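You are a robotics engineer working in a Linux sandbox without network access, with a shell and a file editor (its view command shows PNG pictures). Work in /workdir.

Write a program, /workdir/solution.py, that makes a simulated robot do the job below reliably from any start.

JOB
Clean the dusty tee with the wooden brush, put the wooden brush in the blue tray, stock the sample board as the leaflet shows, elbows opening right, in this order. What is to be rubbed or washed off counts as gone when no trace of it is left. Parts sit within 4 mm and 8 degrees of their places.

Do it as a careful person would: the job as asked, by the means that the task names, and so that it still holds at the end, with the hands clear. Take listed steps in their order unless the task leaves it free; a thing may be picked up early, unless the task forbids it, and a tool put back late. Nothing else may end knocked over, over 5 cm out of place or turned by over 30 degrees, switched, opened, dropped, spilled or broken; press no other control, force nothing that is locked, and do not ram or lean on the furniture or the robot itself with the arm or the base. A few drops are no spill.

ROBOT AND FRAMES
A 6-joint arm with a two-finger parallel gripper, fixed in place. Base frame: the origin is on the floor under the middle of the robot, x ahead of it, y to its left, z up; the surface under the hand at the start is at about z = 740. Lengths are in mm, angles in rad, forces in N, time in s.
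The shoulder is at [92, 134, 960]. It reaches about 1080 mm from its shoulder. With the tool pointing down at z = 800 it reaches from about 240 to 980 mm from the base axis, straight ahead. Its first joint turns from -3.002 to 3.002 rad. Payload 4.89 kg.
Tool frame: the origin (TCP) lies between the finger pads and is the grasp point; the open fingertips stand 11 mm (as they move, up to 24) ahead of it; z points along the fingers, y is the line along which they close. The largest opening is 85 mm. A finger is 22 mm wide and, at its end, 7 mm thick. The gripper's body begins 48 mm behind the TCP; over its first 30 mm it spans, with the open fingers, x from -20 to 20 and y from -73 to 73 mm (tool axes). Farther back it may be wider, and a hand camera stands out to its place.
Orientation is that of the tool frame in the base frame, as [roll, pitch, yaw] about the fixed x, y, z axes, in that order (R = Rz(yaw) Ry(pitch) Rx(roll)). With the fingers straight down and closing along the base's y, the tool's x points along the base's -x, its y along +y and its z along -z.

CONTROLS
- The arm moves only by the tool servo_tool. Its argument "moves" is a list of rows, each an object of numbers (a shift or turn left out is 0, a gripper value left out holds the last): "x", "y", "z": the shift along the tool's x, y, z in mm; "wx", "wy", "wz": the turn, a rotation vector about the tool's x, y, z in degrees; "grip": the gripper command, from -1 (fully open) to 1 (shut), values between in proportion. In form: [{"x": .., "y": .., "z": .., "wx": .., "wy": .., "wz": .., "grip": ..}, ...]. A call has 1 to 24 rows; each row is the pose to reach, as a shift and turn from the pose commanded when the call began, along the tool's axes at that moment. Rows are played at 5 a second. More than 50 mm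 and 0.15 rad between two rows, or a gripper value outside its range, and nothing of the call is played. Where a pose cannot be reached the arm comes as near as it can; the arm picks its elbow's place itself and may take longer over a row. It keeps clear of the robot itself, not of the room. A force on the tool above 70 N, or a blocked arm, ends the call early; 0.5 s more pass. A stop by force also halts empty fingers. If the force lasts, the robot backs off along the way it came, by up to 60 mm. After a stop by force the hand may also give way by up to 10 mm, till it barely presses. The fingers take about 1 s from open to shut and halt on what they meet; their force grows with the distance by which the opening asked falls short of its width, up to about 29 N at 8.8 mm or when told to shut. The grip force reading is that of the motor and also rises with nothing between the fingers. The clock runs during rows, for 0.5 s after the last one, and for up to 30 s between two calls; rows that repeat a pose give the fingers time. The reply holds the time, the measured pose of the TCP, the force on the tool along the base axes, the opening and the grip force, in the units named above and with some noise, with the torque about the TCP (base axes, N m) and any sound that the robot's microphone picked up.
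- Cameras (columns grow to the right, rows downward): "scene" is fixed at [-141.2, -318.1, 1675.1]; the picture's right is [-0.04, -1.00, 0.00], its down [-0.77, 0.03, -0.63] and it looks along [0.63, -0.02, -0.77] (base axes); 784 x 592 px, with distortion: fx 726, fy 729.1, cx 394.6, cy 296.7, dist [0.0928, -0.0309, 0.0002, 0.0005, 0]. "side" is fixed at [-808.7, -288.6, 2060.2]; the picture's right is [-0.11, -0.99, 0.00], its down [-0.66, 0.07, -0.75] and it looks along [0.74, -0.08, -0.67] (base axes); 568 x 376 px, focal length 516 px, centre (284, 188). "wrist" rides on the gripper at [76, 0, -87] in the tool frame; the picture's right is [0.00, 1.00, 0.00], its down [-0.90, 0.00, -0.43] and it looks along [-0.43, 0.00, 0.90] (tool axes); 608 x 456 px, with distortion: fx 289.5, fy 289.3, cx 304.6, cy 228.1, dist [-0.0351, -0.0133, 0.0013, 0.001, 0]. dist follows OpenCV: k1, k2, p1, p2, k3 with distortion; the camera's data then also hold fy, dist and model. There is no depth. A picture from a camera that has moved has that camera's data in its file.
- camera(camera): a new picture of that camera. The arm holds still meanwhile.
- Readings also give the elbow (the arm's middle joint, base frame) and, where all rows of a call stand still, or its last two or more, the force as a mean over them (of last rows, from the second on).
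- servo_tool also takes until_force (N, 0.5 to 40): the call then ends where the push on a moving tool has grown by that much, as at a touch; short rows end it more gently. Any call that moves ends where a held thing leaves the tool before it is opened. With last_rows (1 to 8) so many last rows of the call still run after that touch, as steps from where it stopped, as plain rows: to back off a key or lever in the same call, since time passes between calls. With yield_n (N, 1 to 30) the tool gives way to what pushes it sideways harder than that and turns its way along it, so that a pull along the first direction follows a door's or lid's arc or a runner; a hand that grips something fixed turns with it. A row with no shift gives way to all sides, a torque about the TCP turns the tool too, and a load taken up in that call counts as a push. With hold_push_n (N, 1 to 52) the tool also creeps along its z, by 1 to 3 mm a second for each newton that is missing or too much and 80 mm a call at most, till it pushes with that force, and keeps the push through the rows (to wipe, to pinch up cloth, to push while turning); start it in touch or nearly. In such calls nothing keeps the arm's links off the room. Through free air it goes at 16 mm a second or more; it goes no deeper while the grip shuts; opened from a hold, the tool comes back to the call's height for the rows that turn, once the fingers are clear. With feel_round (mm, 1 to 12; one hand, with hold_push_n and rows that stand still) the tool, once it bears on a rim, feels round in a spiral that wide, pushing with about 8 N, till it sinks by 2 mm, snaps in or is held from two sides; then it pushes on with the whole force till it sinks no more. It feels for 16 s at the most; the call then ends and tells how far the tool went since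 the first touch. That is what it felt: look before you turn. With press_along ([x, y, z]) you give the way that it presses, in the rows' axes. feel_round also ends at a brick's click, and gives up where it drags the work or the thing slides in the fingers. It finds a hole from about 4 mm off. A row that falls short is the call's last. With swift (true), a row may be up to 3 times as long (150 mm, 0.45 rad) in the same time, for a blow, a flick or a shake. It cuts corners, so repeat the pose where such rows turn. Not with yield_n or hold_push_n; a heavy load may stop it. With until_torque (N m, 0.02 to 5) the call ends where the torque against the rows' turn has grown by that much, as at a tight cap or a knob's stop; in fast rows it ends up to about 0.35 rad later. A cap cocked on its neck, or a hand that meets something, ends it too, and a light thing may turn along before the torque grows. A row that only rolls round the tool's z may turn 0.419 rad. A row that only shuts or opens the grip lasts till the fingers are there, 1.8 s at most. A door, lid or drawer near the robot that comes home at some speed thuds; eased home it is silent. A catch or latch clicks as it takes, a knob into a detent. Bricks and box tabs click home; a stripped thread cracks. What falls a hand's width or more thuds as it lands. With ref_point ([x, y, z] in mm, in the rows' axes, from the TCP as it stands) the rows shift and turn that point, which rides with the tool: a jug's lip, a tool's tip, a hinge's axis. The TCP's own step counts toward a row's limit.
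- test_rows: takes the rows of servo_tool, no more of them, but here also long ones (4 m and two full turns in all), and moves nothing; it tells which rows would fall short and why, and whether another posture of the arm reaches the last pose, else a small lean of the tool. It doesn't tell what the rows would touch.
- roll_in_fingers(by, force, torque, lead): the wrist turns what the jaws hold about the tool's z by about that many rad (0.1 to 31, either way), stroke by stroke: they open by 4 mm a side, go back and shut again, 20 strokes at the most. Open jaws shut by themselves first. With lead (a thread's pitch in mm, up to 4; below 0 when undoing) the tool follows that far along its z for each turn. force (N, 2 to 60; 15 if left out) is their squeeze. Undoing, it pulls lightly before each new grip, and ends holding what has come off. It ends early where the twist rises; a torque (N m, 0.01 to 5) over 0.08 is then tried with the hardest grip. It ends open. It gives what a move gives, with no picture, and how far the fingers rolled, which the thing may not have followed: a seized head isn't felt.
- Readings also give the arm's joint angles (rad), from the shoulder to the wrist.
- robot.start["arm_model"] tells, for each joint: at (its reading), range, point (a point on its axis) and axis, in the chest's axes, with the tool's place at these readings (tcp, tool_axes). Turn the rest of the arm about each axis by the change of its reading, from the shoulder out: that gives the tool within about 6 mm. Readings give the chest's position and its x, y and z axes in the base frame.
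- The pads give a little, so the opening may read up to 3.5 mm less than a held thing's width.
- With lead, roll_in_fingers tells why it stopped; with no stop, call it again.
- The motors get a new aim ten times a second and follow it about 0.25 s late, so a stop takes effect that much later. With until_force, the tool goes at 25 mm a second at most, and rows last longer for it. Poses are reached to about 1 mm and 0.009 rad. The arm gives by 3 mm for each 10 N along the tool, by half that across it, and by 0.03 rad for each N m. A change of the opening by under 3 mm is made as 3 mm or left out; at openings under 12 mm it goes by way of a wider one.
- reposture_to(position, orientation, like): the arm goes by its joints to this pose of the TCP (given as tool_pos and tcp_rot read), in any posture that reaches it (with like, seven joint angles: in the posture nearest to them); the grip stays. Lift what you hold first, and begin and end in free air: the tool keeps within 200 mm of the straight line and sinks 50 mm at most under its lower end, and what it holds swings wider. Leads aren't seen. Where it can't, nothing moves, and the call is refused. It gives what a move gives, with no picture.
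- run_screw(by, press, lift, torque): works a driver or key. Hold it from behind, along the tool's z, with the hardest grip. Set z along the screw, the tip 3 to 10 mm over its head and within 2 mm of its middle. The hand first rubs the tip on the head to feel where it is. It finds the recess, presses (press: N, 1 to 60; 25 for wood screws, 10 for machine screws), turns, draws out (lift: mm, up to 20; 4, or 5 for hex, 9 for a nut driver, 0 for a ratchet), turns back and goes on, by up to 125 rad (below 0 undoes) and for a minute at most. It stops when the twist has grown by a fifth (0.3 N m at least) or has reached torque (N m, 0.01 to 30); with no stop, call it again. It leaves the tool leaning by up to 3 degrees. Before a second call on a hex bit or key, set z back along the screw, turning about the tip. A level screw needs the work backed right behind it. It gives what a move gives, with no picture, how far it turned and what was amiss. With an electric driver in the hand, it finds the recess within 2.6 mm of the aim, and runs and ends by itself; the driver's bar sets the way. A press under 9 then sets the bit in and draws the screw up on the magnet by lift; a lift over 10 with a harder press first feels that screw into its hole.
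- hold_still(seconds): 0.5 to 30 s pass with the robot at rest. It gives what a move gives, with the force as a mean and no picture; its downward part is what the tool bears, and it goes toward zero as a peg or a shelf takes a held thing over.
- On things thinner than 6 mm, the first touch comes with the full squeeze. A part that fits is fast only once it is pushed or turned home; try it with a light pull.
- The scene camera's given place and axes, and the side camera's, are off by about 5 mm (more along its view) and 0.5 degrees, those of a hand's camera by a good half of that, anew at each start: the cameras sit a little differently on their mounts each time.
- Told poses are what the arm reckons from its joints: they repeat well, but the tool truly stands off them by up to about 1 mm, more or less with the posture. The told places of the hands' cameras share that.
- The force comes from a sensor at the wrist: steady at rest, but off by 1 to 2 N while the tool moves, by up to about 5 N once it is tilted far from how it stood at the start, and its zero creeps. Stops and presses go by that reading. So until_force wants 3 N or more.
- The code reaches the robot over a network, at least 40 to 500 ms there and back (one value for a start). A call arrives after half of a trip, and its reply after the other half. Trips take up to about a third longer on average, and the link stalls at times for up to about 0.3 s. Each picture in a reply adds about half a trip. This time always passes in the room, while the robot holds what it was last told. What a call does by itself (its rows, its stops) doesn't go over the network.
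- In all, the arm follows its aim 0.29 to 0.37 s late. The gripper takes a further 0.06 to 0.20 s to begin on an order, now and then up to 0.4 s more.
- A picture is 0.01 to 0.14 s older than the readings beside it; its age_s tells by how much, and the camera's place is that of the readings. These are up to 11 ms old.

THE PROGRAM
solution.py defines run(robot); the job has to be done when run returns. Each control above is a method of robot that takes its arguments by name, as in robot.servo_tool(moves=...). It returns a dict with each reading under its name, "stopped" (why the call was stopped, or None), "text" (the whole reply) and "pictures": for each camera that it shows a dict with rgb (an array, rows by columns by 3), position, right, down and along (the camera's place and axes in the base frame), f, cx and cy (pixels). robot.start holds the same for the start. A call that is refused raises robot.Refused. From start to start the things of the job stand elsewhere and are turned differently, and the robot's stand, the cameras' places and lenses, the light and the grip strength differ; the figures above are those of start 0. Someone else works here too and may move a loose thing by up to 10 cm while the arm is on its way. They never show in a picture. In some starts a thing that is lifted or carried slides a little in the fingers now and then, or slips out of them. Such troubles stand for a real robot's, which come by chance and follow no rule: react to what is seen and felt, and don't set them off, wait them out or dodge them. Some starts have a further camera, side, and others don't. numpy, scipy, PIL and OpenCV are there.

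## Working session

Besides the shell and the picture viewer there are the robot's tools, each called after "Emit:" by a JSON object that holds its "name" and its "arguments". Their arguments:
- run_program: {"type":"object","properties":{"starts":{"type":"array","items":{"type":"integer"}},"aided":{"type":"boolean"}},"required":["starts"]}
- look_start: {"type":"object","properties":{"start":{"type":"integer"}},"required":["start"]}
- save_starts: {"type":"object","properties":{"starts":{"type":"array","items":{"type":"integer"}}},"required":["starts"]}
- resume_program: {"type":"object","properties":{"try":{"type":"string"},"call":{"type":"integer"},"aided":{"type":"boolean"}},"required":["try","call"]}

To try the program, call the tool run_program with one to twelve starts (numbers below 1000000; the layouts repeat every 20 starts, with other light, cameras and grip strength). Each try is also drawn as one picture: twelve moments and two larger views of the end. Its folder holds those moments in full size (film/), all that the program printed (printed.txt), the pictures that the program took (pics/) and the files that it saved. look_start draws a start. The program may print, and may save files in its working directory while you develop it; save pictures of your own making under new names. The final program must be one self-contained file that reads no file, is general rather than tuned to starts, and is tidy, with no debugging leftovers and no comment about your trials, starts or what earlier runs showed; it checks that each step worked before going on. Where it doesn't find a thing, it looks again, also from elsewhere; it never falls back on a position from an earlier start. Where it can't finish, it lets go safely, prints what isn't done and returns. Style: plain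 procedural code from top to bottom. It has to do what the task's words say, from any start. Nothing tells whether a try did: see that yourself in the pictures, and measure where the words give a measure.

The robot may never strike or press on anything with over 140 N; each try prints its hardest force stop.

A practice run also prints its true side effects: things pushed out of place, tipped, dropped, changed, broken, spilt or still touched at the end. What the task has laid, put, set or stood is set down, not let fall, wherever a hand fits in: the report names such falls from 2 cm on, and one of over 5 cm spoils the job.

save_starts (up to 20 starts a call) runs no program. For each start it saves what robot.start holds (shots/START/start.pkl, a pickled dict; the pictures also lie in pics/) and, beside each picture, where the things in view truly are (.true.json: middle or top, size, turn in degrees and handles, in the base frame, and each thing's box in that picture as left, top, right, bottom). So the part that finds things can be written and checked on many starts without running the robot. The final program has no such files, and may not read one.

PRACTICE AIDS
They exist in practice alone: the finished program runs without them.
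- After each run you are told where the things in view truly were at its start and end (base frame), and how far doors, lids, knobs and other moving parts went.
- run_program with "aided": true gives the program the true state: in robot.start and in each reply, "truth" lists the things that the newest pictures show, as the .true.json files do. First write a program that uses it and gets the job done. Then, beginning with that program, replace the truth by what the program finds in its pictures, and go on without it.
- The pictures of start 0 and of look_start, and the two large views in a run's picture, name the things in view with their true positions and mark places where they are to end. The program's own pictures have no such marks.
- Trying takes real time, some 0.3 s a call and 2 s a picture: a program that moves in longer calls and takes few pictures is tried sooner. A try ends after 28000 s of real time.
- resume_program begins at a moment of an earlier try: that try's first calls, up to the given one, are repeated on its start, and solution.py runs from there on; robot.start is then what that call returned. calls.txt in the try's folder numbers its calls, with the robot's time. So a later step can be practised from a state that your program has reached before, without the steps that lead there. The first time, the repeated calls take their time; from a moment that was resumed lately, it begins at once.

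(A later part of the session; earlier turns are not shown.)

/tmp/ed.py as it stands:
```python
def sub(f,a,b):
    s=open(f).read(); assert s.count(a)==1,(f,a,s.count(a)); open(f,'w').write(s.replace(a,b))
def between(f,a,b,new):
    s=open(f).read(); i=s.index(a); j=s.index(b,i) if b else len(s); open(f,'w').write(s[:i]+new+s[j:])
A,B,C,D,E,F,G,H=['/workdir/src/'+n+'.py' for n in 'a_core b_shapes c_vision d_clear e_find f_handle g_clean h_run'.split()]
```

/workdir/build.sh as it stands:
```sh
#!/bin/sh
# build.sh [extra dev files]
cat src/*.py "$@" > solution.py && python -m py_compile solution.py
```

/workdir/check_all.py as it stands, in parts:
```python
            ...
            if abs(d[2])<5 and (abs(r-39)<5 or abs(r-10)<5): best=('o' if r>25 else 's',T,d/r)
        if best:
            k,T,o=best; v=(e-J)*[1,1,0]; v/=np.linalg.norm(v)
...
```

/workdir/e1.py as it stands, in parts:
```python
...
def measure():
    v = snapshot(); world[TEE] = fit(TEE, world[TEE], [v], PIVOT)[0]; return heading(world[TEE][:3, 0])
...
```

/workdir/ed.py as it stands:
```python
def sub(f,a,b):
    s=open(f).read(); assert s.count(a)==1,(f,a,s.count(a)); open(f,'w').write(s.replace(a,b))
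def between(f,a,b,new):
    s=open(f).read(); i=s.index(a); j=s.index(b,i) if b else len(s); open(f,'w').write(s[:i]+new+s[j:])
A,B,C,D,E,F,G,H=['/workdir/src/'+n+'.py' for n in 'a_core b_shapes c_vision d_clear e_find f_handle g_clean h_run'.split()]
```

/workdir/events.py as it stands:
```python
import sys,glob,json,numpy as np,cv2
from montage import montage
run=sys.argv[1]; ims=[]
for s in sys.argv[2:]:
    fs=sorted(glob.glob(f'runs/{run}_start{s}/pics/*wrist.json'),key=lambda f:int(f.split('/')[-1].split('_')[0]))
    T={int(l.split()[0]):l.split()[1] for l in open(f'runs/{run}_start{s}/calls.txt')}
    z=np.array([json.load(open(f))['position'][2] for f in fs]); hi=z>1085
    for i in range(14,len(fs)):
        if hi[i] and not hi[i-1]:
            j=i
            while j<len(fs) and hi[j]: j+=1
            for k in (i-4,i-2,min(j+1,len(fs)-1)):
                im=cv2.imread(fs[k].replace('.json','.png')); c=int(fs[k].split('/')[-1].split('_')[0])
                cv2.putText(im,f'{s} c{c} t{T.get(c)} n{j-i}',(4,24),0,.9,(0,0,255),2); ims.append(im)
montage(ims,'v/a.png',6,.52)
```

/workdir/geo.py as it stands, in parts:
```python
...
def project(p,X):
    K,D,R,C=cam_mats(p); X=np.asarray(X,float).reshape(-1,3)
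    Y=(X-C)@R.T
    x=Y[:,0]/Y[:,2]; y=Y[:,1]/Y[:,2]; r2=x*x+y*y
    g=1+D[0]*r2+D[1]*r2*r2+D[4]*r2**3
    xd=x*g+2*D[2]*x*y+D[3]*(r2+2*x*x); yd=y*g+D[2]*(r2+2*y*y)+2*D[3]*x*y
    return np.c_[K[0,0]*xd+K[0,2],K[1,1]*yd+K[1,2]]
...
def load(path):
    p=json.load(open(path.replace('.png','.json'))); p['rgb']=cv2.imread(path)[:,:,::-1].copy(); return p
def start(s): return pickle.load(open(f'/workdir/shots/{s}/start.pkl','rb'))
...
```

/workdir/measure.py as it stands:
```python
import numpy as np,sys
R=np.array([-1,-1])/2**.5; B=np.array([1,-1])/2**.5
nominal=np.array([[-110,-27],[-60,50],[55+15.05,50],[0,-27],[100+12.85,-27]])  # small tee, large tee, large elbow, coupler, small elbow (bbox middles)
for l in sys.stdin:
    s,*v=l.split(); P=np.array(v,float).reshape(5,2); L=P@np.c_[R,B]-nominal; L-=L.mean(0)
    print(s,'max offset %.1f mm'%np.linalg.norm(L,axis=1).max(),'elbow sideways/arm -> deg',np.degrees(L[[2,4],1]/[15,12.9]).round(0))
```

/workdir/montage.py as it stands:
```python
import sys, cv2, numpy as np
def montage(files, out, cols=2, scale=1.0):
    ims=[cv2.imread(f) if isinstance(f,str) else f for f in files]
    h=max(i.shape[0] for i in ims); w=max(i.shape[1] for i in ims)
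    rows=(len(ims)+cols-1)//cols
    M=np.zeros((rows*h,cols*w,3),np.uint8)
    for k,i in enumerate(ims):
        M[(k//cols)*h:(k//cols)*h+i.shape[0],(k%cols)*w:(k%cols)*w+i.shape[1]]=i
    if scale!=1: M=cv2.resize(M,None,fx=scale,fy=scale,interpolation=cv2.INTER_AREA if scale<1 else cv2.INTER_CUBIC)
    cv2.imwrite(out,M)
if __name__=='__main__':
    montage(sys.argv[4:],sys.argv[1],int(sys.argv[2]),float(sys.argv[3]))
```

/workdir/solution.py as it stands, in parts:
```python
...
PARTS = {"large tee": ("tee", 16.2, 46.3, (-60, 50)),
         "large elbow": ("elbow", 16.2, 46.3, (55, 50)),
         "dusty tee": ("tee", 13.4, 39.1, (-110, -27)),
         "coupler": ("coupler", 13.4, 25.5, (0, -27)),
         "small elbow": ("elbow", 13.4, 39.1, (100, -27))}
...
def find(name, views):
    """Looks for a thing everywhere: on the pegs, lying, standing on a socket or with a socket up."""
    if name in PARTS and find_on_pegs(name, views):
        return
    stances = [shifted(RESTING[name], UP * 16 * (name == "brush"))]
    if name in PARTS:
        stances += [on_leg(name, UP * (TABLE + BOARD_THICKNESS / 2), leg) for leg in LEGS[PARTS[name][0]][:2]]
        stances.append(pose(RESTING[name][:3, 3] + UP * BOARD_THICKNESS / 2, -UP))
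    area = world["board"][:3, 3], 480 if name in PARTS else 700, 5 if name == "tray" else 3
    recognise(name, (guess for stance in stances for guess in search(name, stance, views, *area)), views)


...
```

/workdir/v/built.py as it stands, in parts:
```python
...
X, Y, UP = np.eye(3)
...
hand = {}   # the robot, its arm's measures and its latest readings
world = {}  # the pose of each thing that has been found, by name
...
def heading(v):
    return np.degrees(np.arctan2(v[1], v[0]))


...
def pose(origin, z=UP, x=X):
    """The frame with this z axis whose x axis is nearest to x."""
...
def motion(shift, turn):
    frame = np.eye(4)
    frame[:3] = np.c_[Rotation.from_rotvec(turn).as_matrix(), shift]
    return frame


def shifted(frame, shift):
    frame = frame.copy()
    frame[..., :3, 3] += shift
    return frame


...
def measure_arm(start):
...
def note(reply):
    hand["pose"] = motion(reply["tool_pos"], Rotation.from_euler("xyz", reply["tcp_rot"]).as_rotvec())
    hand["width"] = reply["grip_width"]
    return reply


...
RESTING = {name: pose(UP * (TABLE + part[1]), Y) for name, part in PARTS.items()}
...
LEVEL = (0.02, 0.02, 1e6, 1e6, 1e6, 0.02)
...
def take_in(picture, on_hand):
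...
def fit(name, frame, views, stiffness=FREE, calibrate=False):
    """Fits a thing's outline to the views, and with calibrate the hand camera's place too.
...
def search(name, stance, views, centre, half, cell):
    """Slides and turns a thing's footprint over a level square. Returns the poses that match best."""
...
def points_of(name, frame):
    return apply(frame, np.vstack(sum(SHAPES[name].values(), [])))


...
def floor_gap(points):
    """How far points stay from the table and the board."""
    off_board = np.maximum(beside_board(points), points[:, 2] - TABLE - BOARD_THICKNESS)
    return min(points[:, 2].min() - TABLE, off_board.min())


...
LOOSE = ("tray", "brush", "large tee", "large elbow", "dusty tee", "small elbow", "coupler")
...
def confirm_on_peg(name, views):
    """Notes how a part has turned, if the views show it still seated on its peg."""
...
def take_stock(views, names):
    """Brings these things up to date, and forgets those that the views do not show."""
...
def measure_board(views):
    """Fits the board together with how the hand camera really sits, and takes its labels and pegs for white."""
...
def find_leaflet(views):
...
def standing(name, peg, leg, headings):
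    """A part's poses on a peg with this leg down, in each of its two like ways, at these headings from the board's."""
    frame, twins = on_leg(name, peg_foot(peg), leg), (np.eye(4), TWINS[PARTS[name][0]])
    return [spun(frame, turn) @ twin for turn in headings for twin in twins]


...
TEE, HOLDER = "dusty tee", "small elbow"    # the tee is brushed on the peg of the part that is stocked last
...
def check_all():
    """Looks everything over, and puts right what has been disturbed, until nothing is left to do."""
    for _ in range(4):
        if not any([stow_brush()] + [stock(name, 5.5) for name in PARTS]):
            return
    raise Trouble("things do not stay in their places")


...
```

View /workdir/v/a.png

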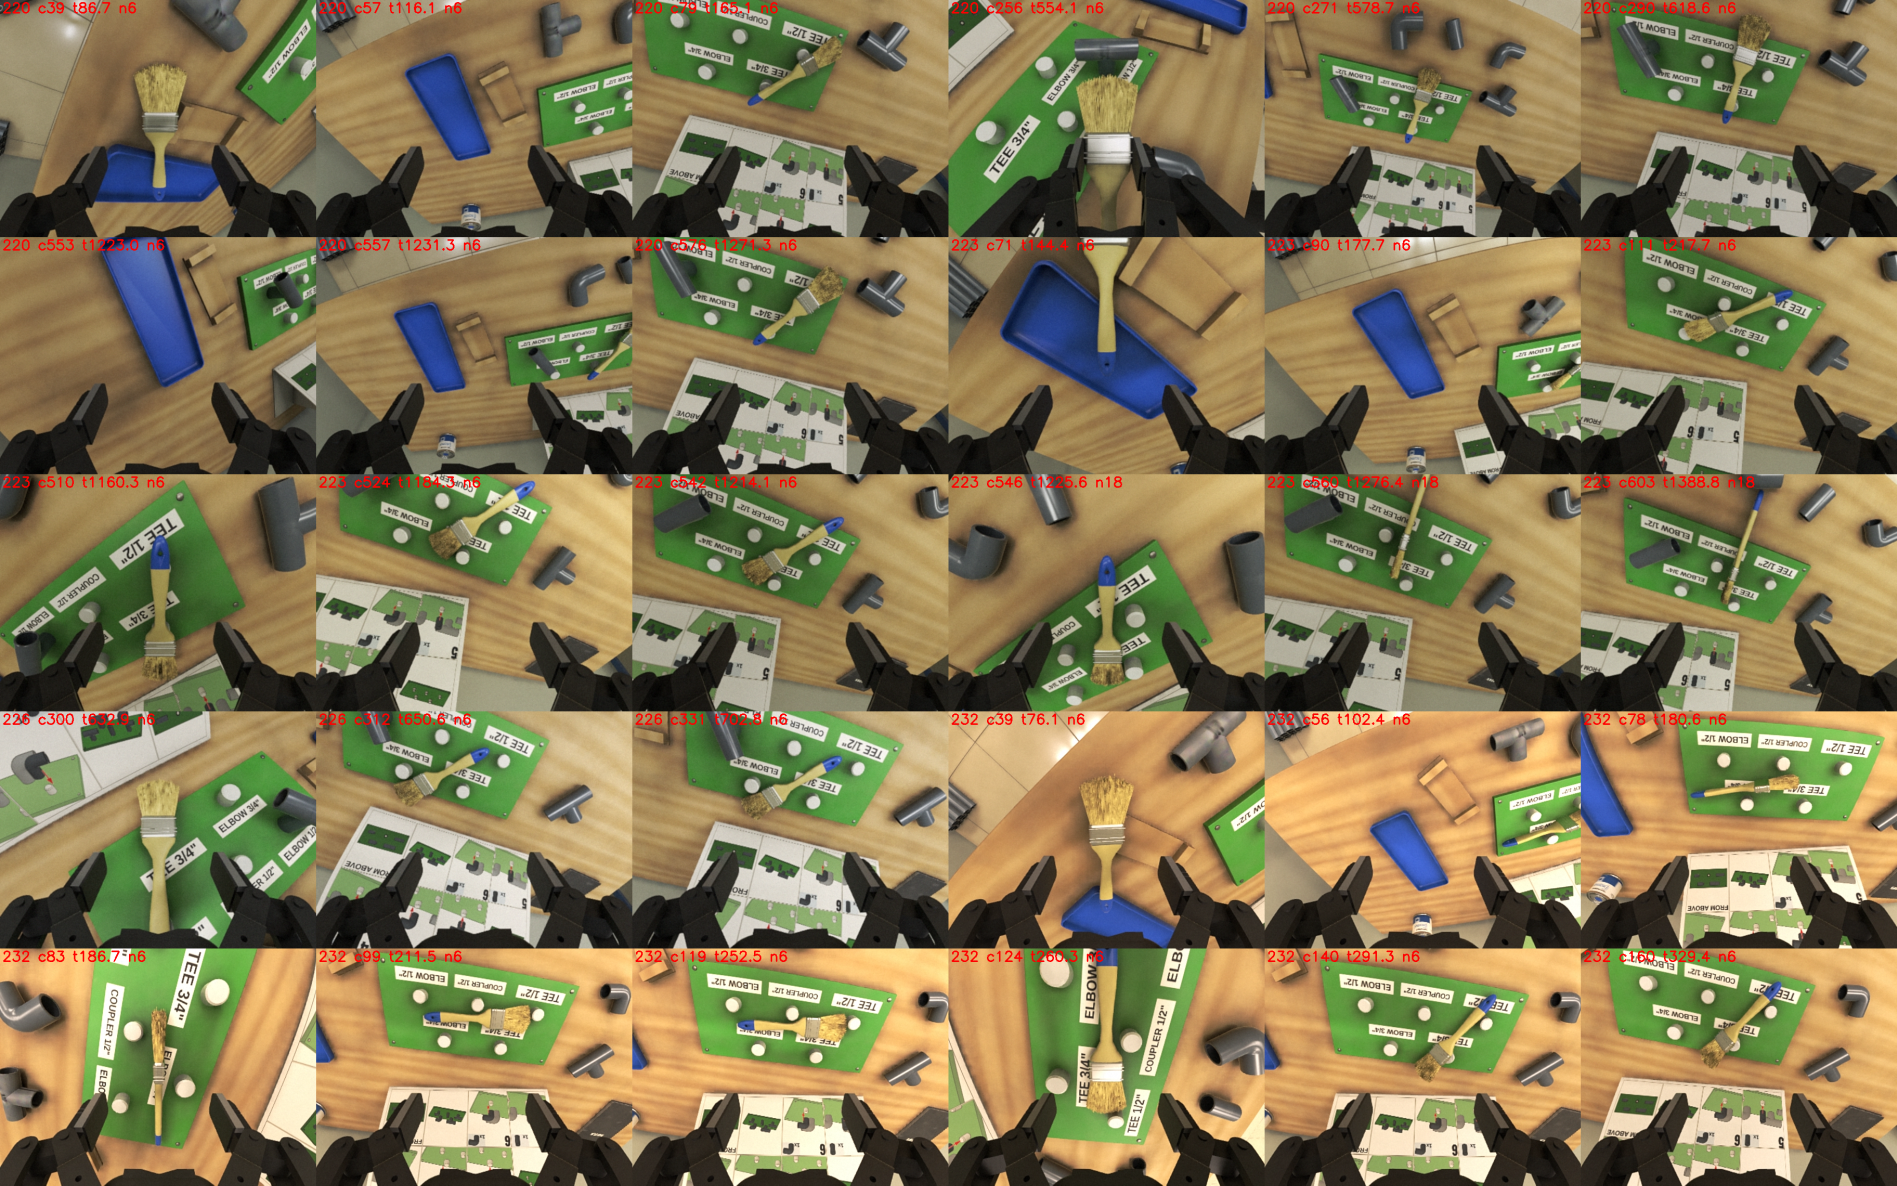

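Emit:
{"name": "save_starts", "arguments": {"starts": [223,232]}}

```text
shots/223: start.pkl, pics/000_scene.true.json, pics/000_wrist.true.json, pics/000_side.true.json
shots/232: start.pkl, pics/000_scene.true.json, pics/000_wrist.true.json, pics/000_side.true.json
```

```bash
cd /workdir
cat > t33.py <<'E'
from dev import *
def prepare(run):
    s=int(run.split('start')[1]); st=start(s); hand.update({'load':None,'camera error':np.eye(4),'white':np.full(3,200.)}); note(st); measure_arm(st); world.clear()
    p=st['pictures']['wrist']; M=inv(hand['pose'])@pose(p['position'],p['along'],np.array(p['right']))
    fs=sorted(glob.glob(f'runs/{run}/pics/*wrist.png'),key=lambda f:int(f.split('/')[-1].split('_')[0]))[1:]
    def view(f):
        p=load(f); hand['pose']=pose(p['position'],p['along'],np.array(p['right']))@inv(M); hand['width']=85.; return take_in(p,True)
    V=[view(f) for f in fs[:11]]
    world['board']=search('board',RESTING['board'],V[:1],400*X,1000,4)[0]; world['board']=fit('board',world['board'],V[:1],LEVEL)[0]
    measure_board(V[:7]); find_leaflet(V[:7]); measure_board(V); take_stock(V,LOOSE)
    return lambda a,b:[view(f) for f in fs if a<=int(f.split('/')[-1].split('_')[0])<=b]
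if __name__=='__main__':
    get=prepare('063_start223'); print(list(world))
    V=get(556,574); print(len(V))
    world[TEE]=standing(TEE,HOLDER,-UP,[0])[0]; del world['brush']; print(confirm_on_peg(TEE,V))
    pickle.dump((dict(world),dict(hand),V),open('v/edge223.pkl','wb'))
    for roll in (0,90,50,-50):
        stance=shifted(RESTING['brush'],UP*16)@motion(0*UP,X*np.radians(roll))
        for g in search('brush',stance,V,world['board'][:3,3],700,3)[:3]:
            F,sh,n=fit('brush',g,V); print(roll,g[:3,3].round(),round(heading(g[:3,0])),'->',F[:3,3].round(),round(heading(F[:3,0])),F[2,:3].round(2),round(sh,2),n,round(floor_gap(points_of('brush',F)),1))
E
sleep 20; ls shots/223 && python t33.py
```

```text
pics
start.pkl
['board', 'leaflet', 'tray', 'brush', 'large tee', 'large elbow', 'dusty tee', 'small elbow', 'coupler']
9
True
0 [ 670. -275.  762.] -43 -> [ 670. -274.  767.] -44 [0.19 0.6  0.78] 0.52 820 5.0
0 [ 643. -248.  762.] 134 -> [ 644. -248.  759.] 136 [-0.17  0.96  0.22] 0.57 982 -21.5
0 [ 526. -902.  762.] -171 -> [ 529. -904.  761.] -175 [ 0.09 -0.13  0.99] 0.21 237 8.9
90 [ 673. -275.  762.] -43 -> [ 671. -274.  766.] -44 [ 0.19  0.98 -0.04] 0.85 873 -0.0
90 [ 643. -248.  762.] 134 -> [ 644. -248.  760.] 136 [-0.15  0.98  0.14] 0.56 985 -18.9
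90 [ 526. -881.  762.] 172 -> [ 525. -893.  769.] -178 [ 0.09  0.98 -0.17] 0.2 237 12.8
50 [ 670. -275.  762.] -43 -> [ 671. -274.  766.] -44 [ 0.18  0.98 -0.04] 0.85 875 -0.1
50 [ 643. -248.  762.] 134 -> [ 644. -248.  760.] 136 [-0.16  0.97  0.18] 0.56 973 -19.8
50 [ 682. -881.  762.] 6 -> [ 682. -883.  759.] 4 [-0.05  0.86  0.52] 0.23 211 -7.4
-50 [ 670. -275.  762.] -43 -> [ 671. -274.  766.] -44 [ 0.18 -0.98  0.05] 0.85 879 -0.1
-50 [ 643. -248.  762.] 134 -> [ 643. -248.  760.] 136 [-0.14 -0.99 -0.1 ] 0.55 1000 -17.6
-50 [ 682. -881.  762.] 6 -> [ 683. -881.  760.] 7 [-0.01 -0.88  0.47] 0.24 170 -3.5
```

```bash
cd /workdir && cat > e34.py <<'E'
from ed import *
sub(E,'''    """Looks for a thing everywhere: on the pegs, lying, standing on a socket or with a socket up."""''','''    """Looks for a thing everywhere: on the pegs, lying flat or on edge, and with a socket down or up."""''')
sub(E,'''    stances = [shifted(RESTING[name], UP * 16 * (name == "brush"))]
    if name in PARTS:
''','''    stances = [RESTING[name]]
    if name == "brush":
        stances = [RESTING[name] @ motion(UP * 16, X * roll) for roll in (0, np.pi / 2)]
    elif name in PARTS:
''')
E
python e34.py && ./build.sh && cp solution.py final_064.py && sed -n '/^def find(name/,/^def take_stock/p' solution.py && python - <<'E'
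from dev import *
w,h,V=pickle.load(open('v/edge223.pkl','rb')); world.update(w); hand.update(h)
find('brush',V); print(world['brush'].round(2))
E
```

```text
def find(name, views):
    """Looks for a thing everywhere: on the pegs, lying flat or on edge, and with a socket down or up."""
    if name in PARTS and find_on_pegs(name, views):
        return
    stances = [RESTING[name]]
    if name == "brush":
        stances = [RESTING[name] @ motion(UP * 16, X * roll) for roll in (0, np.pi / 2)]
    elif name in PARTS:
        stances += [on_leg(name, UP * (TABLE + BOARD_THICKNESS / 2), leg) for leg in LEGS[PARTS[name][0]][:2]]
        stances.append(pose(RESTING[name][:3, 3] + UP * BOARD_THICKNESS / 2, -UP))
    area = world["board"][:3, 3], 480 if name in PARTS else 700, 5 if name == "tray" else 3
    recognise(name, (guess for stance in stances for guess in search(name, stance, views, *area)), views)


def take_stock(views, names):
[[ 7.0000e-01  1.6000e-01  6.9000e-01  6.7055e+02]
 [-6.9000e-01 -1.0000e-01  7.2000e-01 -2.7432e+02]
 [ 1.9000e-01 -9.8000e-01  4.0000e-02  7.6602e+02]
 [ 0.0000e+00  0.0000e+00  0.0000e+00  1.0000e+00]]
```

Emit:
{"name": "run_program", "arguments": {"starts": [241,242,247,251,254,255,256,257,258,259]}}

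```text
start 241: the program ran to its end; ended at 2316 s after 987 calls; force stops 0; side effects: none; picture: runs/065_start241/film.png
truly, at the start (base frame, mm): wooden brush middle [633.0, -574.0, 757.0], turned 90.0 degrees; dusty tee middle [533.0, -380.0, 753.0], turned -117.0 degrees; sample tray top [356.0, -643.0, 744.0], turned -119.0 degrees; large sample tee middle [878.0, -103.0, 756.0], turned -23.0 degrees; large sample elbow middle [579.0, -270.0, 756.0], turned -120.0 degrees; small sample coupler middle [649.0, -190.0, 753.0], turned -24.0 degrees; small sample elbow middle [733.0, -145.0, 753.0], turned -114.0 degrees; blue tray middle [356.0, -643.0, 750.0], turned -119.0 degrees; brush rest middle [491.0, -567.0, 750.0], turned -35.0 degrees
truly, at the end (base frame, mm): wooden brush middle [365.0, -649.0, 750.0], turned -28.0 degrees; dusty tee middle [757.0, -320.0, 779.0], turned -135.0 degrees; sample tray top [356.0, -643.0, 744.0], turned -119.0 degrees; large sample tee middle [776.0, -409.0, 783.0], turned 45.0 degrees; large sample elbow middle [685.0, -501.0, 783.0], turned 38.0 degrees; small sample coupler middle [679.0, -397.0, 777.0], turned -103.0 degrees; small sample elbow middle [600.0, -477.0, 779.0], turned 38.0 degrees; brush rest middle [491.0, -567.0, 750.0], turned -35.0 degrees; sample board leaflet middle [916.0, -646.0, 873.0], turned -134.0 degrees; blue tray middle [356.0, -643.0, 750.0], turned -119.0 degrees
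Done: the tee is brushed, the brush is in the tray and the board is stocked.

start 242: the program ran to its end; ended at 1369 s after 559 calls; force stops 0; side effects: none; picture: runs/065_start242/film.png
truly, at the start (base frame, mm): wooden brush middle [513.0, -447.0, 763.0], turned -52.0 degrees; dusty tee middle [485.0, -285.0, 753.0], turned 45.0 degrees; sample tray top [398.0, -562.0, 744.0], turned -133.0 degrees; large sample tee middle [889.0, -150.0, 756.0], turned -31.0 degrees; large sample elbow middle [549.0, -224.0, 756.0], turned -130.0 degrees; small sample coupler middle [637.0, -81.0, 753.0], turned -66.0 degrees; small sample elbow middle [715.0, -11.0, 753.0], turned -179.0 degrees
truly, at the end (base frame, mm): wooden brush middle [408.0, -570.0, 750.0], turned -43.0 degrees; dusty tee middle [758.0, -177.0, 779.0], turned 44.0 degrees; sample tray top [398.0, -562.0, 744.0], turned -133.0 degrees; large sample tee middle [777.0, -267.0, 783.0], turned 45.0 degrees; large sample elbow middle [684.0, -360.0, 783.0], turned -135.0 degrees; small sample coupler middle [680.0, -255.0, 777.0], turned -103.0 degrees; small sample elbow middle [599.0, -336.0, 779.0], turned 38.0 degrees; sample board leaflet middle [848.0, -489.0, 873.0], turned -131.0 degrees; brush rest middle [462.0, -404.0, 750.0], turned -30.0 degrees; blue tray middle [398.0, -562.0, 750.0], turned -133.0 degrees
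Done: the tee is brushed, the brush is in the tray and the board is stocked.

start 247: the program ran to its end; ended at 1413 s after 640 calls; force stops 0; side effects: none; picture: runs/065_start247/film.png
truly, at the start (base frame, mm): wooden brush middle [553.0, -609.0, 755.0], turned -138.0 degrees; dusty tee middle [413.0, -347.0, 753.0], turned -51.0 degrees; sample tray top [387.0, -743.0, 744.0], turned -147.0 degrees; large sample tee middle [790.0, -188.0, 756.0], turned 71.0 degrees; large sample elbow middle [523.0, -288.0, 756.0], turned -170.0 degrees; small sample coupler middle [584.0, -231.0, 753.0], turned -40.0 degrees; small sample elbow middle [640.0, -145.0, 753.0], turned 49.0 degrees
truly, at the end (base frame, mm): wooden brush middle [394.0, -753.0, 750.0], turned -57.0 degrees; dusty tee middle [687.0, -318.0, 779.0], turned -135.0 degrees; sample tray top [386.0, -743.0, 744.0], turned -147.0 degrees; large sample tee middle [706.0, -408.0, 783.0], turned 45.0 degrees; large sample elbow middle [614.0, -501.0, 783.0], turned -134.0 degrees; small sample coupler middle [609.0, -397.0, 777.0], turned -64.0 degrees; small sample elbow middle [529.0, -477.0, 779.0], turned 38.0 degrees; brush rest middle [440.0, -564.0, 750.0], turned -30.0 degrees; sample board leaflet middle [866.0, -594.0, 873.0], turned -144.0 degrees; blue tray middle [386.0, -743.0, 750.0], turned -147.0 degrees
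Done: the tee is brushed, the brush is in the tray and the board is stocked.

start 251: the program ran to its end; ended at 1476 s after 619 calls; force stops 0; side effects: none; picture: runs/065_start251/film.png
truly, at the start (base frame, mm): wooden brush middle [615.0, -629.0, 754.0], turned 80.0 degrees; dusty tee middle [473.0, -445.0, 753.0], turned -20.0 degrees; sample tray top [470.0, -746.0, 744.0], turned -124.0 degrees; large sample tee middle [1007.0, -192.0, 756.0], turned -165.0 degrees; large sample elbow middle [593.0, -321.0, 756.0], turned -104.0 degrees; small sample coupler middle [668.0, -264.0, 753.0], turned -28.0 degrees; small sample elbow middle [760.0, -145.0, 753.0], turned 69.0 degrees
truly, at the end (base frame, mm): wooden brush middle [481.0, -752.0, 750.0], turned -33.0 degrees; dusty tee middle [792.0, -355.0, 779.0], turned -136.0 degrees; sample tray top [470.0, -746.0, 744.0], turned -124.0 degrees; large sample tee middle [812.0, -445.0, 783.0], turned 45.0 degrees; large sample elbow middle [720.0, -536.0, 783.0], turned 37.0 degrees; small sample coupler middle [715.0, -432.0, 777.0], turned 145.0 degrees; small sample elbow middle [635.0, -513.0, 779.0], turned 42.0 degrees; brush rest middle [515.0, -602.0, 750.0], turned -43.0 degrees; blue tray middle [470.0, -746.0, 750.0], turned -124.0 degrees; sample board leaflet middle [966.0, -664.0, 873.0], turned -135.0 degrees
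Done: the tee is brushed, the brush is in the tray and the board is stocked.

start 254: the program ran to its end; ended at 1587 s after 747 calls; force stops 0; side effects: none; picture: runs/065_start254/film.png
truly, at the start (base frame, mm): wooden brush middle [349.0, -579.0, 765.0], turned -37.0 degrees; dusty tee middle [378.0, -349.0, 753.0], turned 8.0 degrees; sample tray top [280.0, -599.0, 744.0], turned -135.0 degrees; large sample tee middle [778.0, -117.0, 756.0], turned -61.0 degrees; large sample elbow middle [471.0, -255.0, 756.0], turned 35.0 degrees; small sample coupler middle [562.0, -213.0, 753.0], turned -27.0 degrees; small sample elbow middle [574.0, -120.0, 753.0], turned -36.0 degrees
truly, at the end (base frame, mm): wooden brush middle [287.0, -606.0, 750.0], turned -45.0 degrees; dusty tee middle [651.0, -283.0, 779.0], turned 45.0 degrees; sample tray top [280.0, -599.0, 744.0], turned -135.0 degrees; large sample tee middle [670.0, -374.0, 783.0], turned 45.0 degrees; large sample elbow middle [577.0, -466.0, 783.0], turned 38.0 degrees; small sample coupler middle [573.0, -362.0, 777.0], turned -110.0 degrees; small sample elbow middle [492.0, -442.0, 779.0], turned 37.0 degrees; brush rest middle [370.0, -521.0, 750.0], turned -62.0 degrees; sample board leaflet middle [805.0, -525.0, 873.0], turned -118.0 degrees; blue tray middle [280.0, -599.0, 750.0], turned -135.0 degrees
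Done: the tee is brushed, the brush is in the tray and the board is stocked.

start 255: the program ran to its end; ended at 1272 s after 611 calls; force stops 0; side effects: none; picture: runs/065_start255/film.png
truly, at the start (base frame, mm): wooden brush middle [504.0, -512.0, 765.0], turned 16.0 degrees; dusty tee middle [517.0, -145.0, 753.0], turned 143.0 degrees; sample tray top [453.0, -551.0, 744.0], turned -132.0 degrees; large sample tee middle [862.0, 42.0, 756.0], turned 145.0 degrees; large sample elbow middle [568.0, -228.0, 756.0], turned -152.0 degrees; small sample coupler middle [612.0, -109.0, 753.0], turned -4.0 degrees; small sample elbow middle [744.0, -23.0, 753.0], turned -54.0 degrees
truly, at the end (base frame, mm): wooden brush middle [460.0, -559.0, 750.0], turned -40.0 degrees; dusty tee middle [757.0, -178.0, 779.0], turned 45.0 degrees; sample tray top [453.0, -551.0, 744.0], turned -132.0 degrees; large sample tee middle [776.0, -268.0, 783.0], turned 46.0 degrees; large sample elbow middle [684.0, -361.0, 783.0], turned -135.0 degrees; small sample coupler middle [680.0, -256.0, 777.0], turned -82.0 degrees; small sample elbow middle [599.0, -336.0, 779.0], turned 38.0 degrees; sample board leaflet middle [841.0, -475.0, 873.0], turned -137.0 degrees; brush rest middle [523.0, -457.0, 750.0], turned -32.0 degrees; blue tray middle [453.0, -551.0, 750.0], turned -132.0 degrees
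Done: the tee is brushed, the brush is in the tray and the board is stocked.

start 256: the program ran to its end; ended at 1892 s after 738 calls; force stops 0; side effects: none; picture: runs/065_start256/film.png
truly, at the start (base frame, mm): wooden brush middle [549.0, -556.0, 763.0], turned -125.0 degrees; dusty tee middle [446.0, -369.0, 753.0], turned 120.0 degrees; sample tray top [434.0, -618.0, 744.0], turned -124.0 degrees; large sample tee middle [1014.0, -279.0, 756.0], turned -61.0 degrees; large sample elbow middle [544.0, -214.0, 756.0], turned 173.0 degrees; small sample coupler middle [637.0, -189.0, 753.0], turned -25.0 degrees; small sample elbow middle [837.0, -119.0, 753.0], turned -174.0 degrees
truly, at the end (base frame, mm): wooden brush middle [446.0, -625.0, 750.0], turned 145.0 degrees; dusty tee middle [758.0, -249.0, 779.0], turned 45.0 degrees; sample tray top [434.0, -618.0, 744.0], turned -124.0 degrees; large sample tee middle [777.0, -339.0, 783.0], turned 45.0 degrees; large sample elbow middle [685.0, -431.0, 783.0], turned -134.0 degrees; small sample coupler middle [680.0, -326.0, 777.0], turned 84.0 degrees; small sample elbow middle [599.0, -407.0, 779.0], turned -135.0 degrees; brush rest middle [492.0, -516.0, 750.0], turned -24.0 degrees; sample board leaflet middle [886.0, -605.0, 873.0], turned -131.0 degrees; blue tray middle [434.0, -618.0, 750.0], turned -124.0 degrees
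Done: the tee is brushed, the brush is in the tray and the board is stocked.

start 257: the program ran to its end; ended at 1580 s after 754 calls; force stops 0; side effects: none; picture: runs/065_start257/film.png
truly, at the start (base frame, mm): wooden brush middle [555.0, -516.0, 763.0], turned 3.0 degrees; dusty tee middle [501.0, -323.0, 753.0], turned -80.0 degrees; sample tray top [403.0, -605.0, 744.0], turned -141.0 degrees; large sample tee middle [830.0, -165.0, 756.0], turned 106.0 degrees; large sample elbow middle [570.0, -255.0, 756.0], turned 139.0 degrees; small sample coupler middle [618.0, -202.0, 753.0], turned -54.0 degrees; small sample elbow middle [711.0, -93.0, 753.0], turned -31.0 degrees; brush rest middle [498.0, -487.0, 750.0], turned -35.0 degrees
truly, at the end (base frame, mm): wooden brush middle [410.0, -613.0, 750.0], turned -51.0 degrees; dusty tee middle [758.0, -248.0, 779.0], turned -135.0 degrees; sample tray top [402.0, -605.0, 744.0], turned -141.0 degrees; large sample tee middle [776.0, -338.0, 783.0], turned 45.0 degrees; large sample elbow middle [684.0, -430.0, 783.0], turned -136.0 degrees; small sample coupler middle [680.0, -326.0, 777.0], turned -89.0 degrees; small sample elbow middle [599.0, -406.0, 779.0], turned 38.0 degrees; brush rest middle [498.0, -487.0, 750.0], turned -35.0 degrees; sample board leaflet middle [850.0, -659.0, 873.0], turned -134.0 degrees; blue tray middle [402.0, -605.0, 750.0], turned -141.0 degrees
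Done: the tee is brushed, the brush is in the tray and the board is stocked.

start 258: the program ran to its end; ended at 1820 s after 843 calls; force stops 0; side effects: none; picture: runs/065_start258/film.png
truly, at the start (base frame, mm): wooden brush middle [488.0, -505.0, 758.0], turned -60.0 degrees; dusty tee middle [353.0, -367.0, 753.0], turned -84.0 degrees; sample tray top [270.0, -629.0, 744.0], turned -133.0 degrees; large sample tee middle [831.0, -207.0, 756.0], turned 44.0 degrees; large sample elbow middle [474.0, -241.0, 756.0], turned -103.0 degrees; small sample coupler middle [567.0, -163.0, 753.0], turned -57.0 degrees; small sample elbow middle [735.0, -104.0, 753.0], turned -167.0 degrees
truly, at the end (base frame, mm): wooden brush middle [279.0, -638.0, 750.0], turned -43.0 degrees; dusty tee middle [652.0, -284.0, 779.0], turned -135.0 degrees; sample tray top [270.0, -629.0, 744.0], turned -133.0 degrees; large sample tee middle [670.0, -373.0, 783.0], turned 45.0 degrees; large sample elbow middle [578.0, -465.0, 783.0], turned 37.0 degrees; small sample coupler middle [573.0, -361.0, 777.0], turned -66.0 degrees; small sample elbow middle [493.0, -441.0, 779.0], turned -135.0 degrees; sample board leaflet middle [691.0, -639.0, 873.0], turned -137.0 degrees; brush rest middle [385.0, -532.0, 750.0], turned -35.0 degrees; blue tray middle [270.0, -629.0, 750.0], turned -133.0 degrees
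Done: the tee is brushed, the brush is in the tray and the board is stocked.

start 259: the program ran to its end; ended at 1762 s after 744 calls; force stops 0; side effects: none; picture: runs/065_start259/film.png
truly, at the start (base frame, mm): wooden brush middle [426.0, -563.0, 764.0], turned 54.0 degrees; dusty tee middle [490.0, -366.0, 753.0], turned 87.0 degrees; sample tray top [347.0, -619.0, 744.0], turned -144.0 degrees; large sample tee middle [865.0, -208.0, 756.0], turned 138.0 degrees; large sample elbow middle [546.0, -253.0, 756.0], turned -41.0 degrees; small sample coupler middle [622.0, -212.0, 753.0], turned -29.0 degrees; small sample elbow middle [703.0, -112.0, 753.0], turned 109.0 degrees
truly, at the end (base frame, mm): wooden brush middle [353.0, -629.0, 750.0], turned 126.0 degrees; dusty tee middle [721.0, -284.0, 779.0], turned -135.0 degrees; sample tray top [347.0, -619.0, 744.0], turned -144.0 degrees; large sample tee middle [740.0, -374.0, 783.0], turned 45.0 degrees; large sample elbow middle [649.0, -466.0, 783.0], turned 38.0 degrees; small sample coupler middle [644.0, -361.0, 777.0], turned -152.0 degrees; small sample elbow middle [563.0, -441.0, 779.0], turned 47.0 degrees; sample board leaflet middle [833.0, -613.0, 873.0], turned -146.0 degrees; brush rest middle [400.0, -510.0, 750.0], turned -48.0 degrees; blue tray middle [347.0, -619.0, 750.0], turned -144.0 degrees
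Done: the tee is brushed, the brush is in the tray and the board is stocked.
```

```bash
cd /workdir; python measure.py <<'E'
241 757 -320 776 -409 685 -501 679 -397 600 -477
242 758 -177 777 -267 684 -360 680 -255 599 -336
247 687 -318 706 -408 614 -501 609 -397 529 -477
251 792 -355 812 -445 720 -536 715 -432 635 -513
254 651 -283 670 -374 577 -466 573 -362 492 -442
255 757 -178 776 -268 684 -361 680 -256 599 -336
256 758 -249 777 -339 685 -431 680 -326 599 -407
257 758 -248 776 -338 684 -430 680 -326 599 -406
258 652 -284 670 -373 578 -465 573 -361 493 -441
259 721 -284 740 -374 649 -466 644 -361 563 -441
E
A="241:679,-397 242:680,-255 247:609,-397 251:715,-432 254:573,-362 255:680,-256 256:680,-326 257:680,-326 258:573,-361 259:644,-361"
sed -i 's/        if best:$/        if best and len(G)<=7 and not (G and seq.endswith("."*45)):/' check_all.py
python check_all.py 065 s $A >/dev/null; cp v/a.png v/sides.png; python check_all.py 065 b $A; cp v/a.png v/sockets.png
```

```text
241 max offset 0.7 mm elbow sideways/arm -> deg [1. 1.]
242 max offset 1.2 mm elbow sideways/arm -> deg [ 0. -0.]
247 max offset 0.8 mm elbow sideways/arm -> deg [1. 1.]
251 max offset 0.7 mm elbow sideways/arm -> deg [-1.  2.]
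254 max offset 1.2 mm elbow sideways/arm -> deg [-1. -1.]
255 max offset 0.8 mm elbow sideways/arm -> deg [ 2. -1.]
256 max offset 1.1 mm elbow sideways/arm -> deg [ 1. -2.]
257 max offset 0.8 mm elbow sideways/arm -> deg [-1. -1.]
258 max offset 1.1 mm elbow sideways/arm -> deg [-1. -1.]
259 max offset 0.8 mm elbow sideways/arm -> deg [ 3. -3.]
241 ^^^^^^^^:::....^^^^^^:.....|oooo...^^^^^^::...|sss:.ssss::..^^^^^^:.....sss:.ss|s:.ssssssss:.ss|oooo|o:.....oooo
242 ^^^^^^^^:::.|oooo:.....|ssssss|sssss|oooo|oooo
247 ^^^^^^^^:::.|oooo:.....|sssss|s:.sssssssss|oooo|oooo
251 ^^^^^^^^:::.|oooo:.....|sssssssss|sssssssss|oooo|oooo
254 ^^^^^^^^:::.|oooo:.....|ss:.ssss:.sss:.sss|ss:.ssss|oooo|oooo
255 ^^^^^^^^:::.|oooo:.....|sssss|sssssssss|oooo|oooo
256 ^^^^^^^^:::....^^^^^^:.....|oooo:.....|ssss:.sss|ssssss|o:::oooo|oooo
257 ^^^^^^^^:::.|oooo:.....|ssss:.ss|ssssssss:.ss|oooo|oo...^^^^^^::...ooo
258 ^^^^^^^^:.....^^^^^^::...|oooo:.....|sssss|s:....^^^^^^:.....sss...^^^^^^:.....sssssss|oooo|oo:.ooo
259 ^^^^^^^^:::.|oooo:.....|sss:.ssssss:.ss|sssss|oooo|ooo...^^^^^^::...oo
```

View /workdir/v/sockets.png

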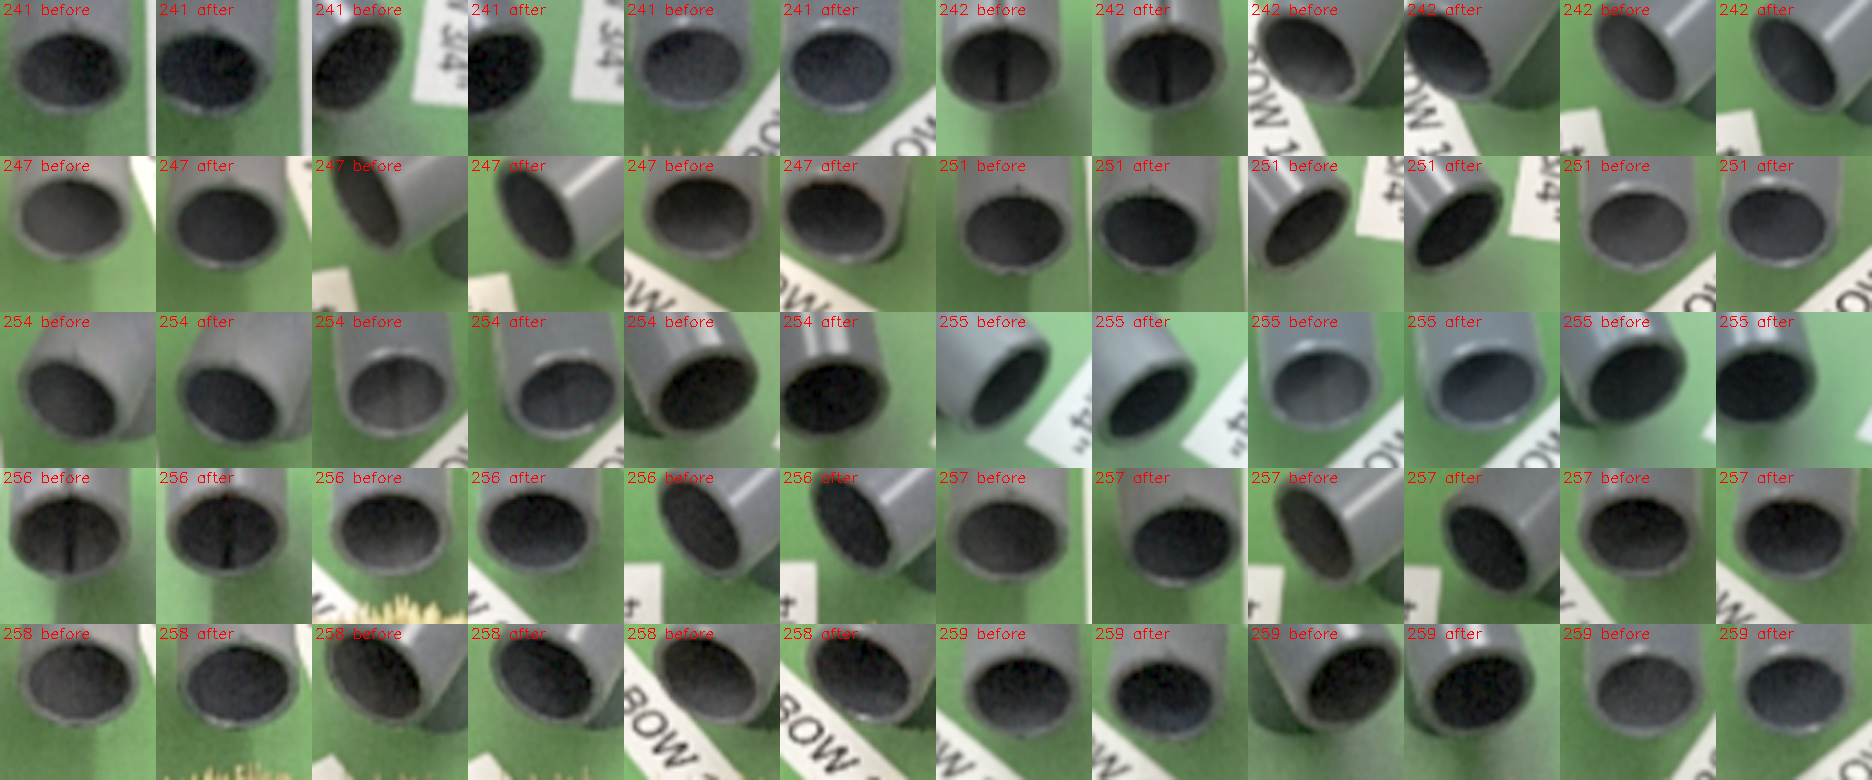

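View /workdir/v/sides.png

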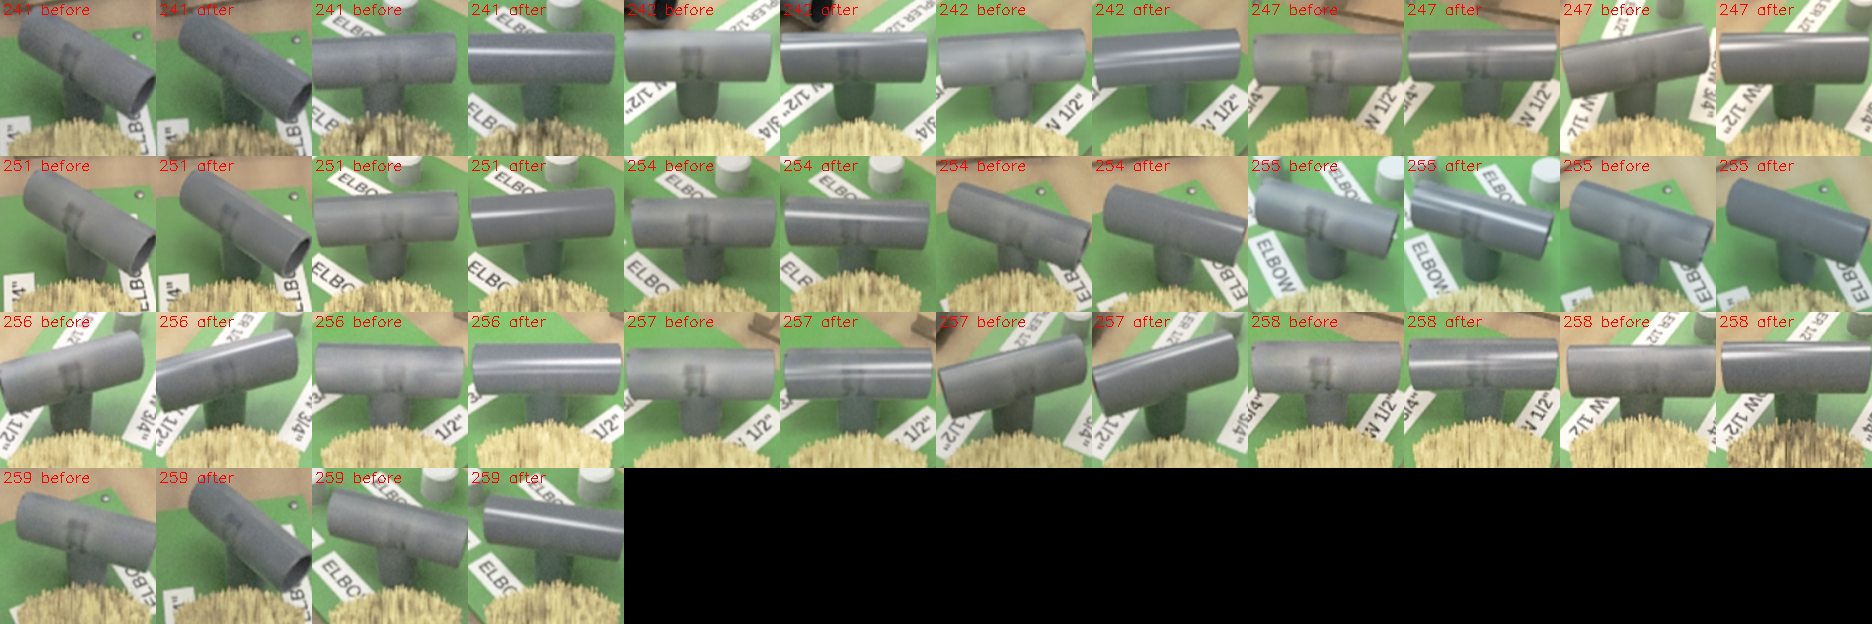

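```bash
cd /workdir && cat > check_end.py <<'E'
import sys,glob,json,numpy as np,cv2
from geo import load,project
from montage import montage
run=sys.argv[1]; rows=[]
R=np.array([-1,-1,0])/2**.5; B=np.array([1,-1,0])/2**.5
for a in sys.argv[2:]:
    s,xy=a.split(':'); J=np.r_[[float(v) for v in xy.split(',')],791.]-R*110
    fs=sorted(glob.glob(f'runs/{run}_start{s}/pics/*wrist.png'),key=lambda f:int(f.split('/')[-1].split('_')[0]))[-18:]
    C=[]
    for f in fs:
        p=load(f); u,v=project(p,J)[0]; d=np.array(p['position'])-J
        if 50<u<560 and 45<v<270 and np.linalg.norm(d)<330: C.append((d@B/np.linalg.norm(d),p,u,v,np.linalg.norm(d)))
    C.sort(key=lambda c:c[0])
    for c,p,u,v,d in (C[0],C[-1]):
        n=int(140*205/d); im=cv2.resize(cv2.getRectSubPix(p['rgb'][:,:,::-1].copy(),(n,n),(float(u),float(v))),(370,370),interpolation=cv2.INTER_CUBIC)
        im=(255*(im/255.)**.7).astype(np.uint8); cv2.putText(im,f'{s} {"front" if c<0 else "back"} {c:.2f}',(2,16),0,.6,(0,0,255),2); rows.append(im)
montage(rows,'v/end.png',5,.9)
E
python check_end.py 065 241:679,-397 242:680,-255 247:609,-397 251:715,-432 254:573,-362 255:680,-256 256:680,-326 257:680,-326 258:573,-361 259:644,-361; python events.py 065 241 256 257 258 259
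```

```text
(no output)
```

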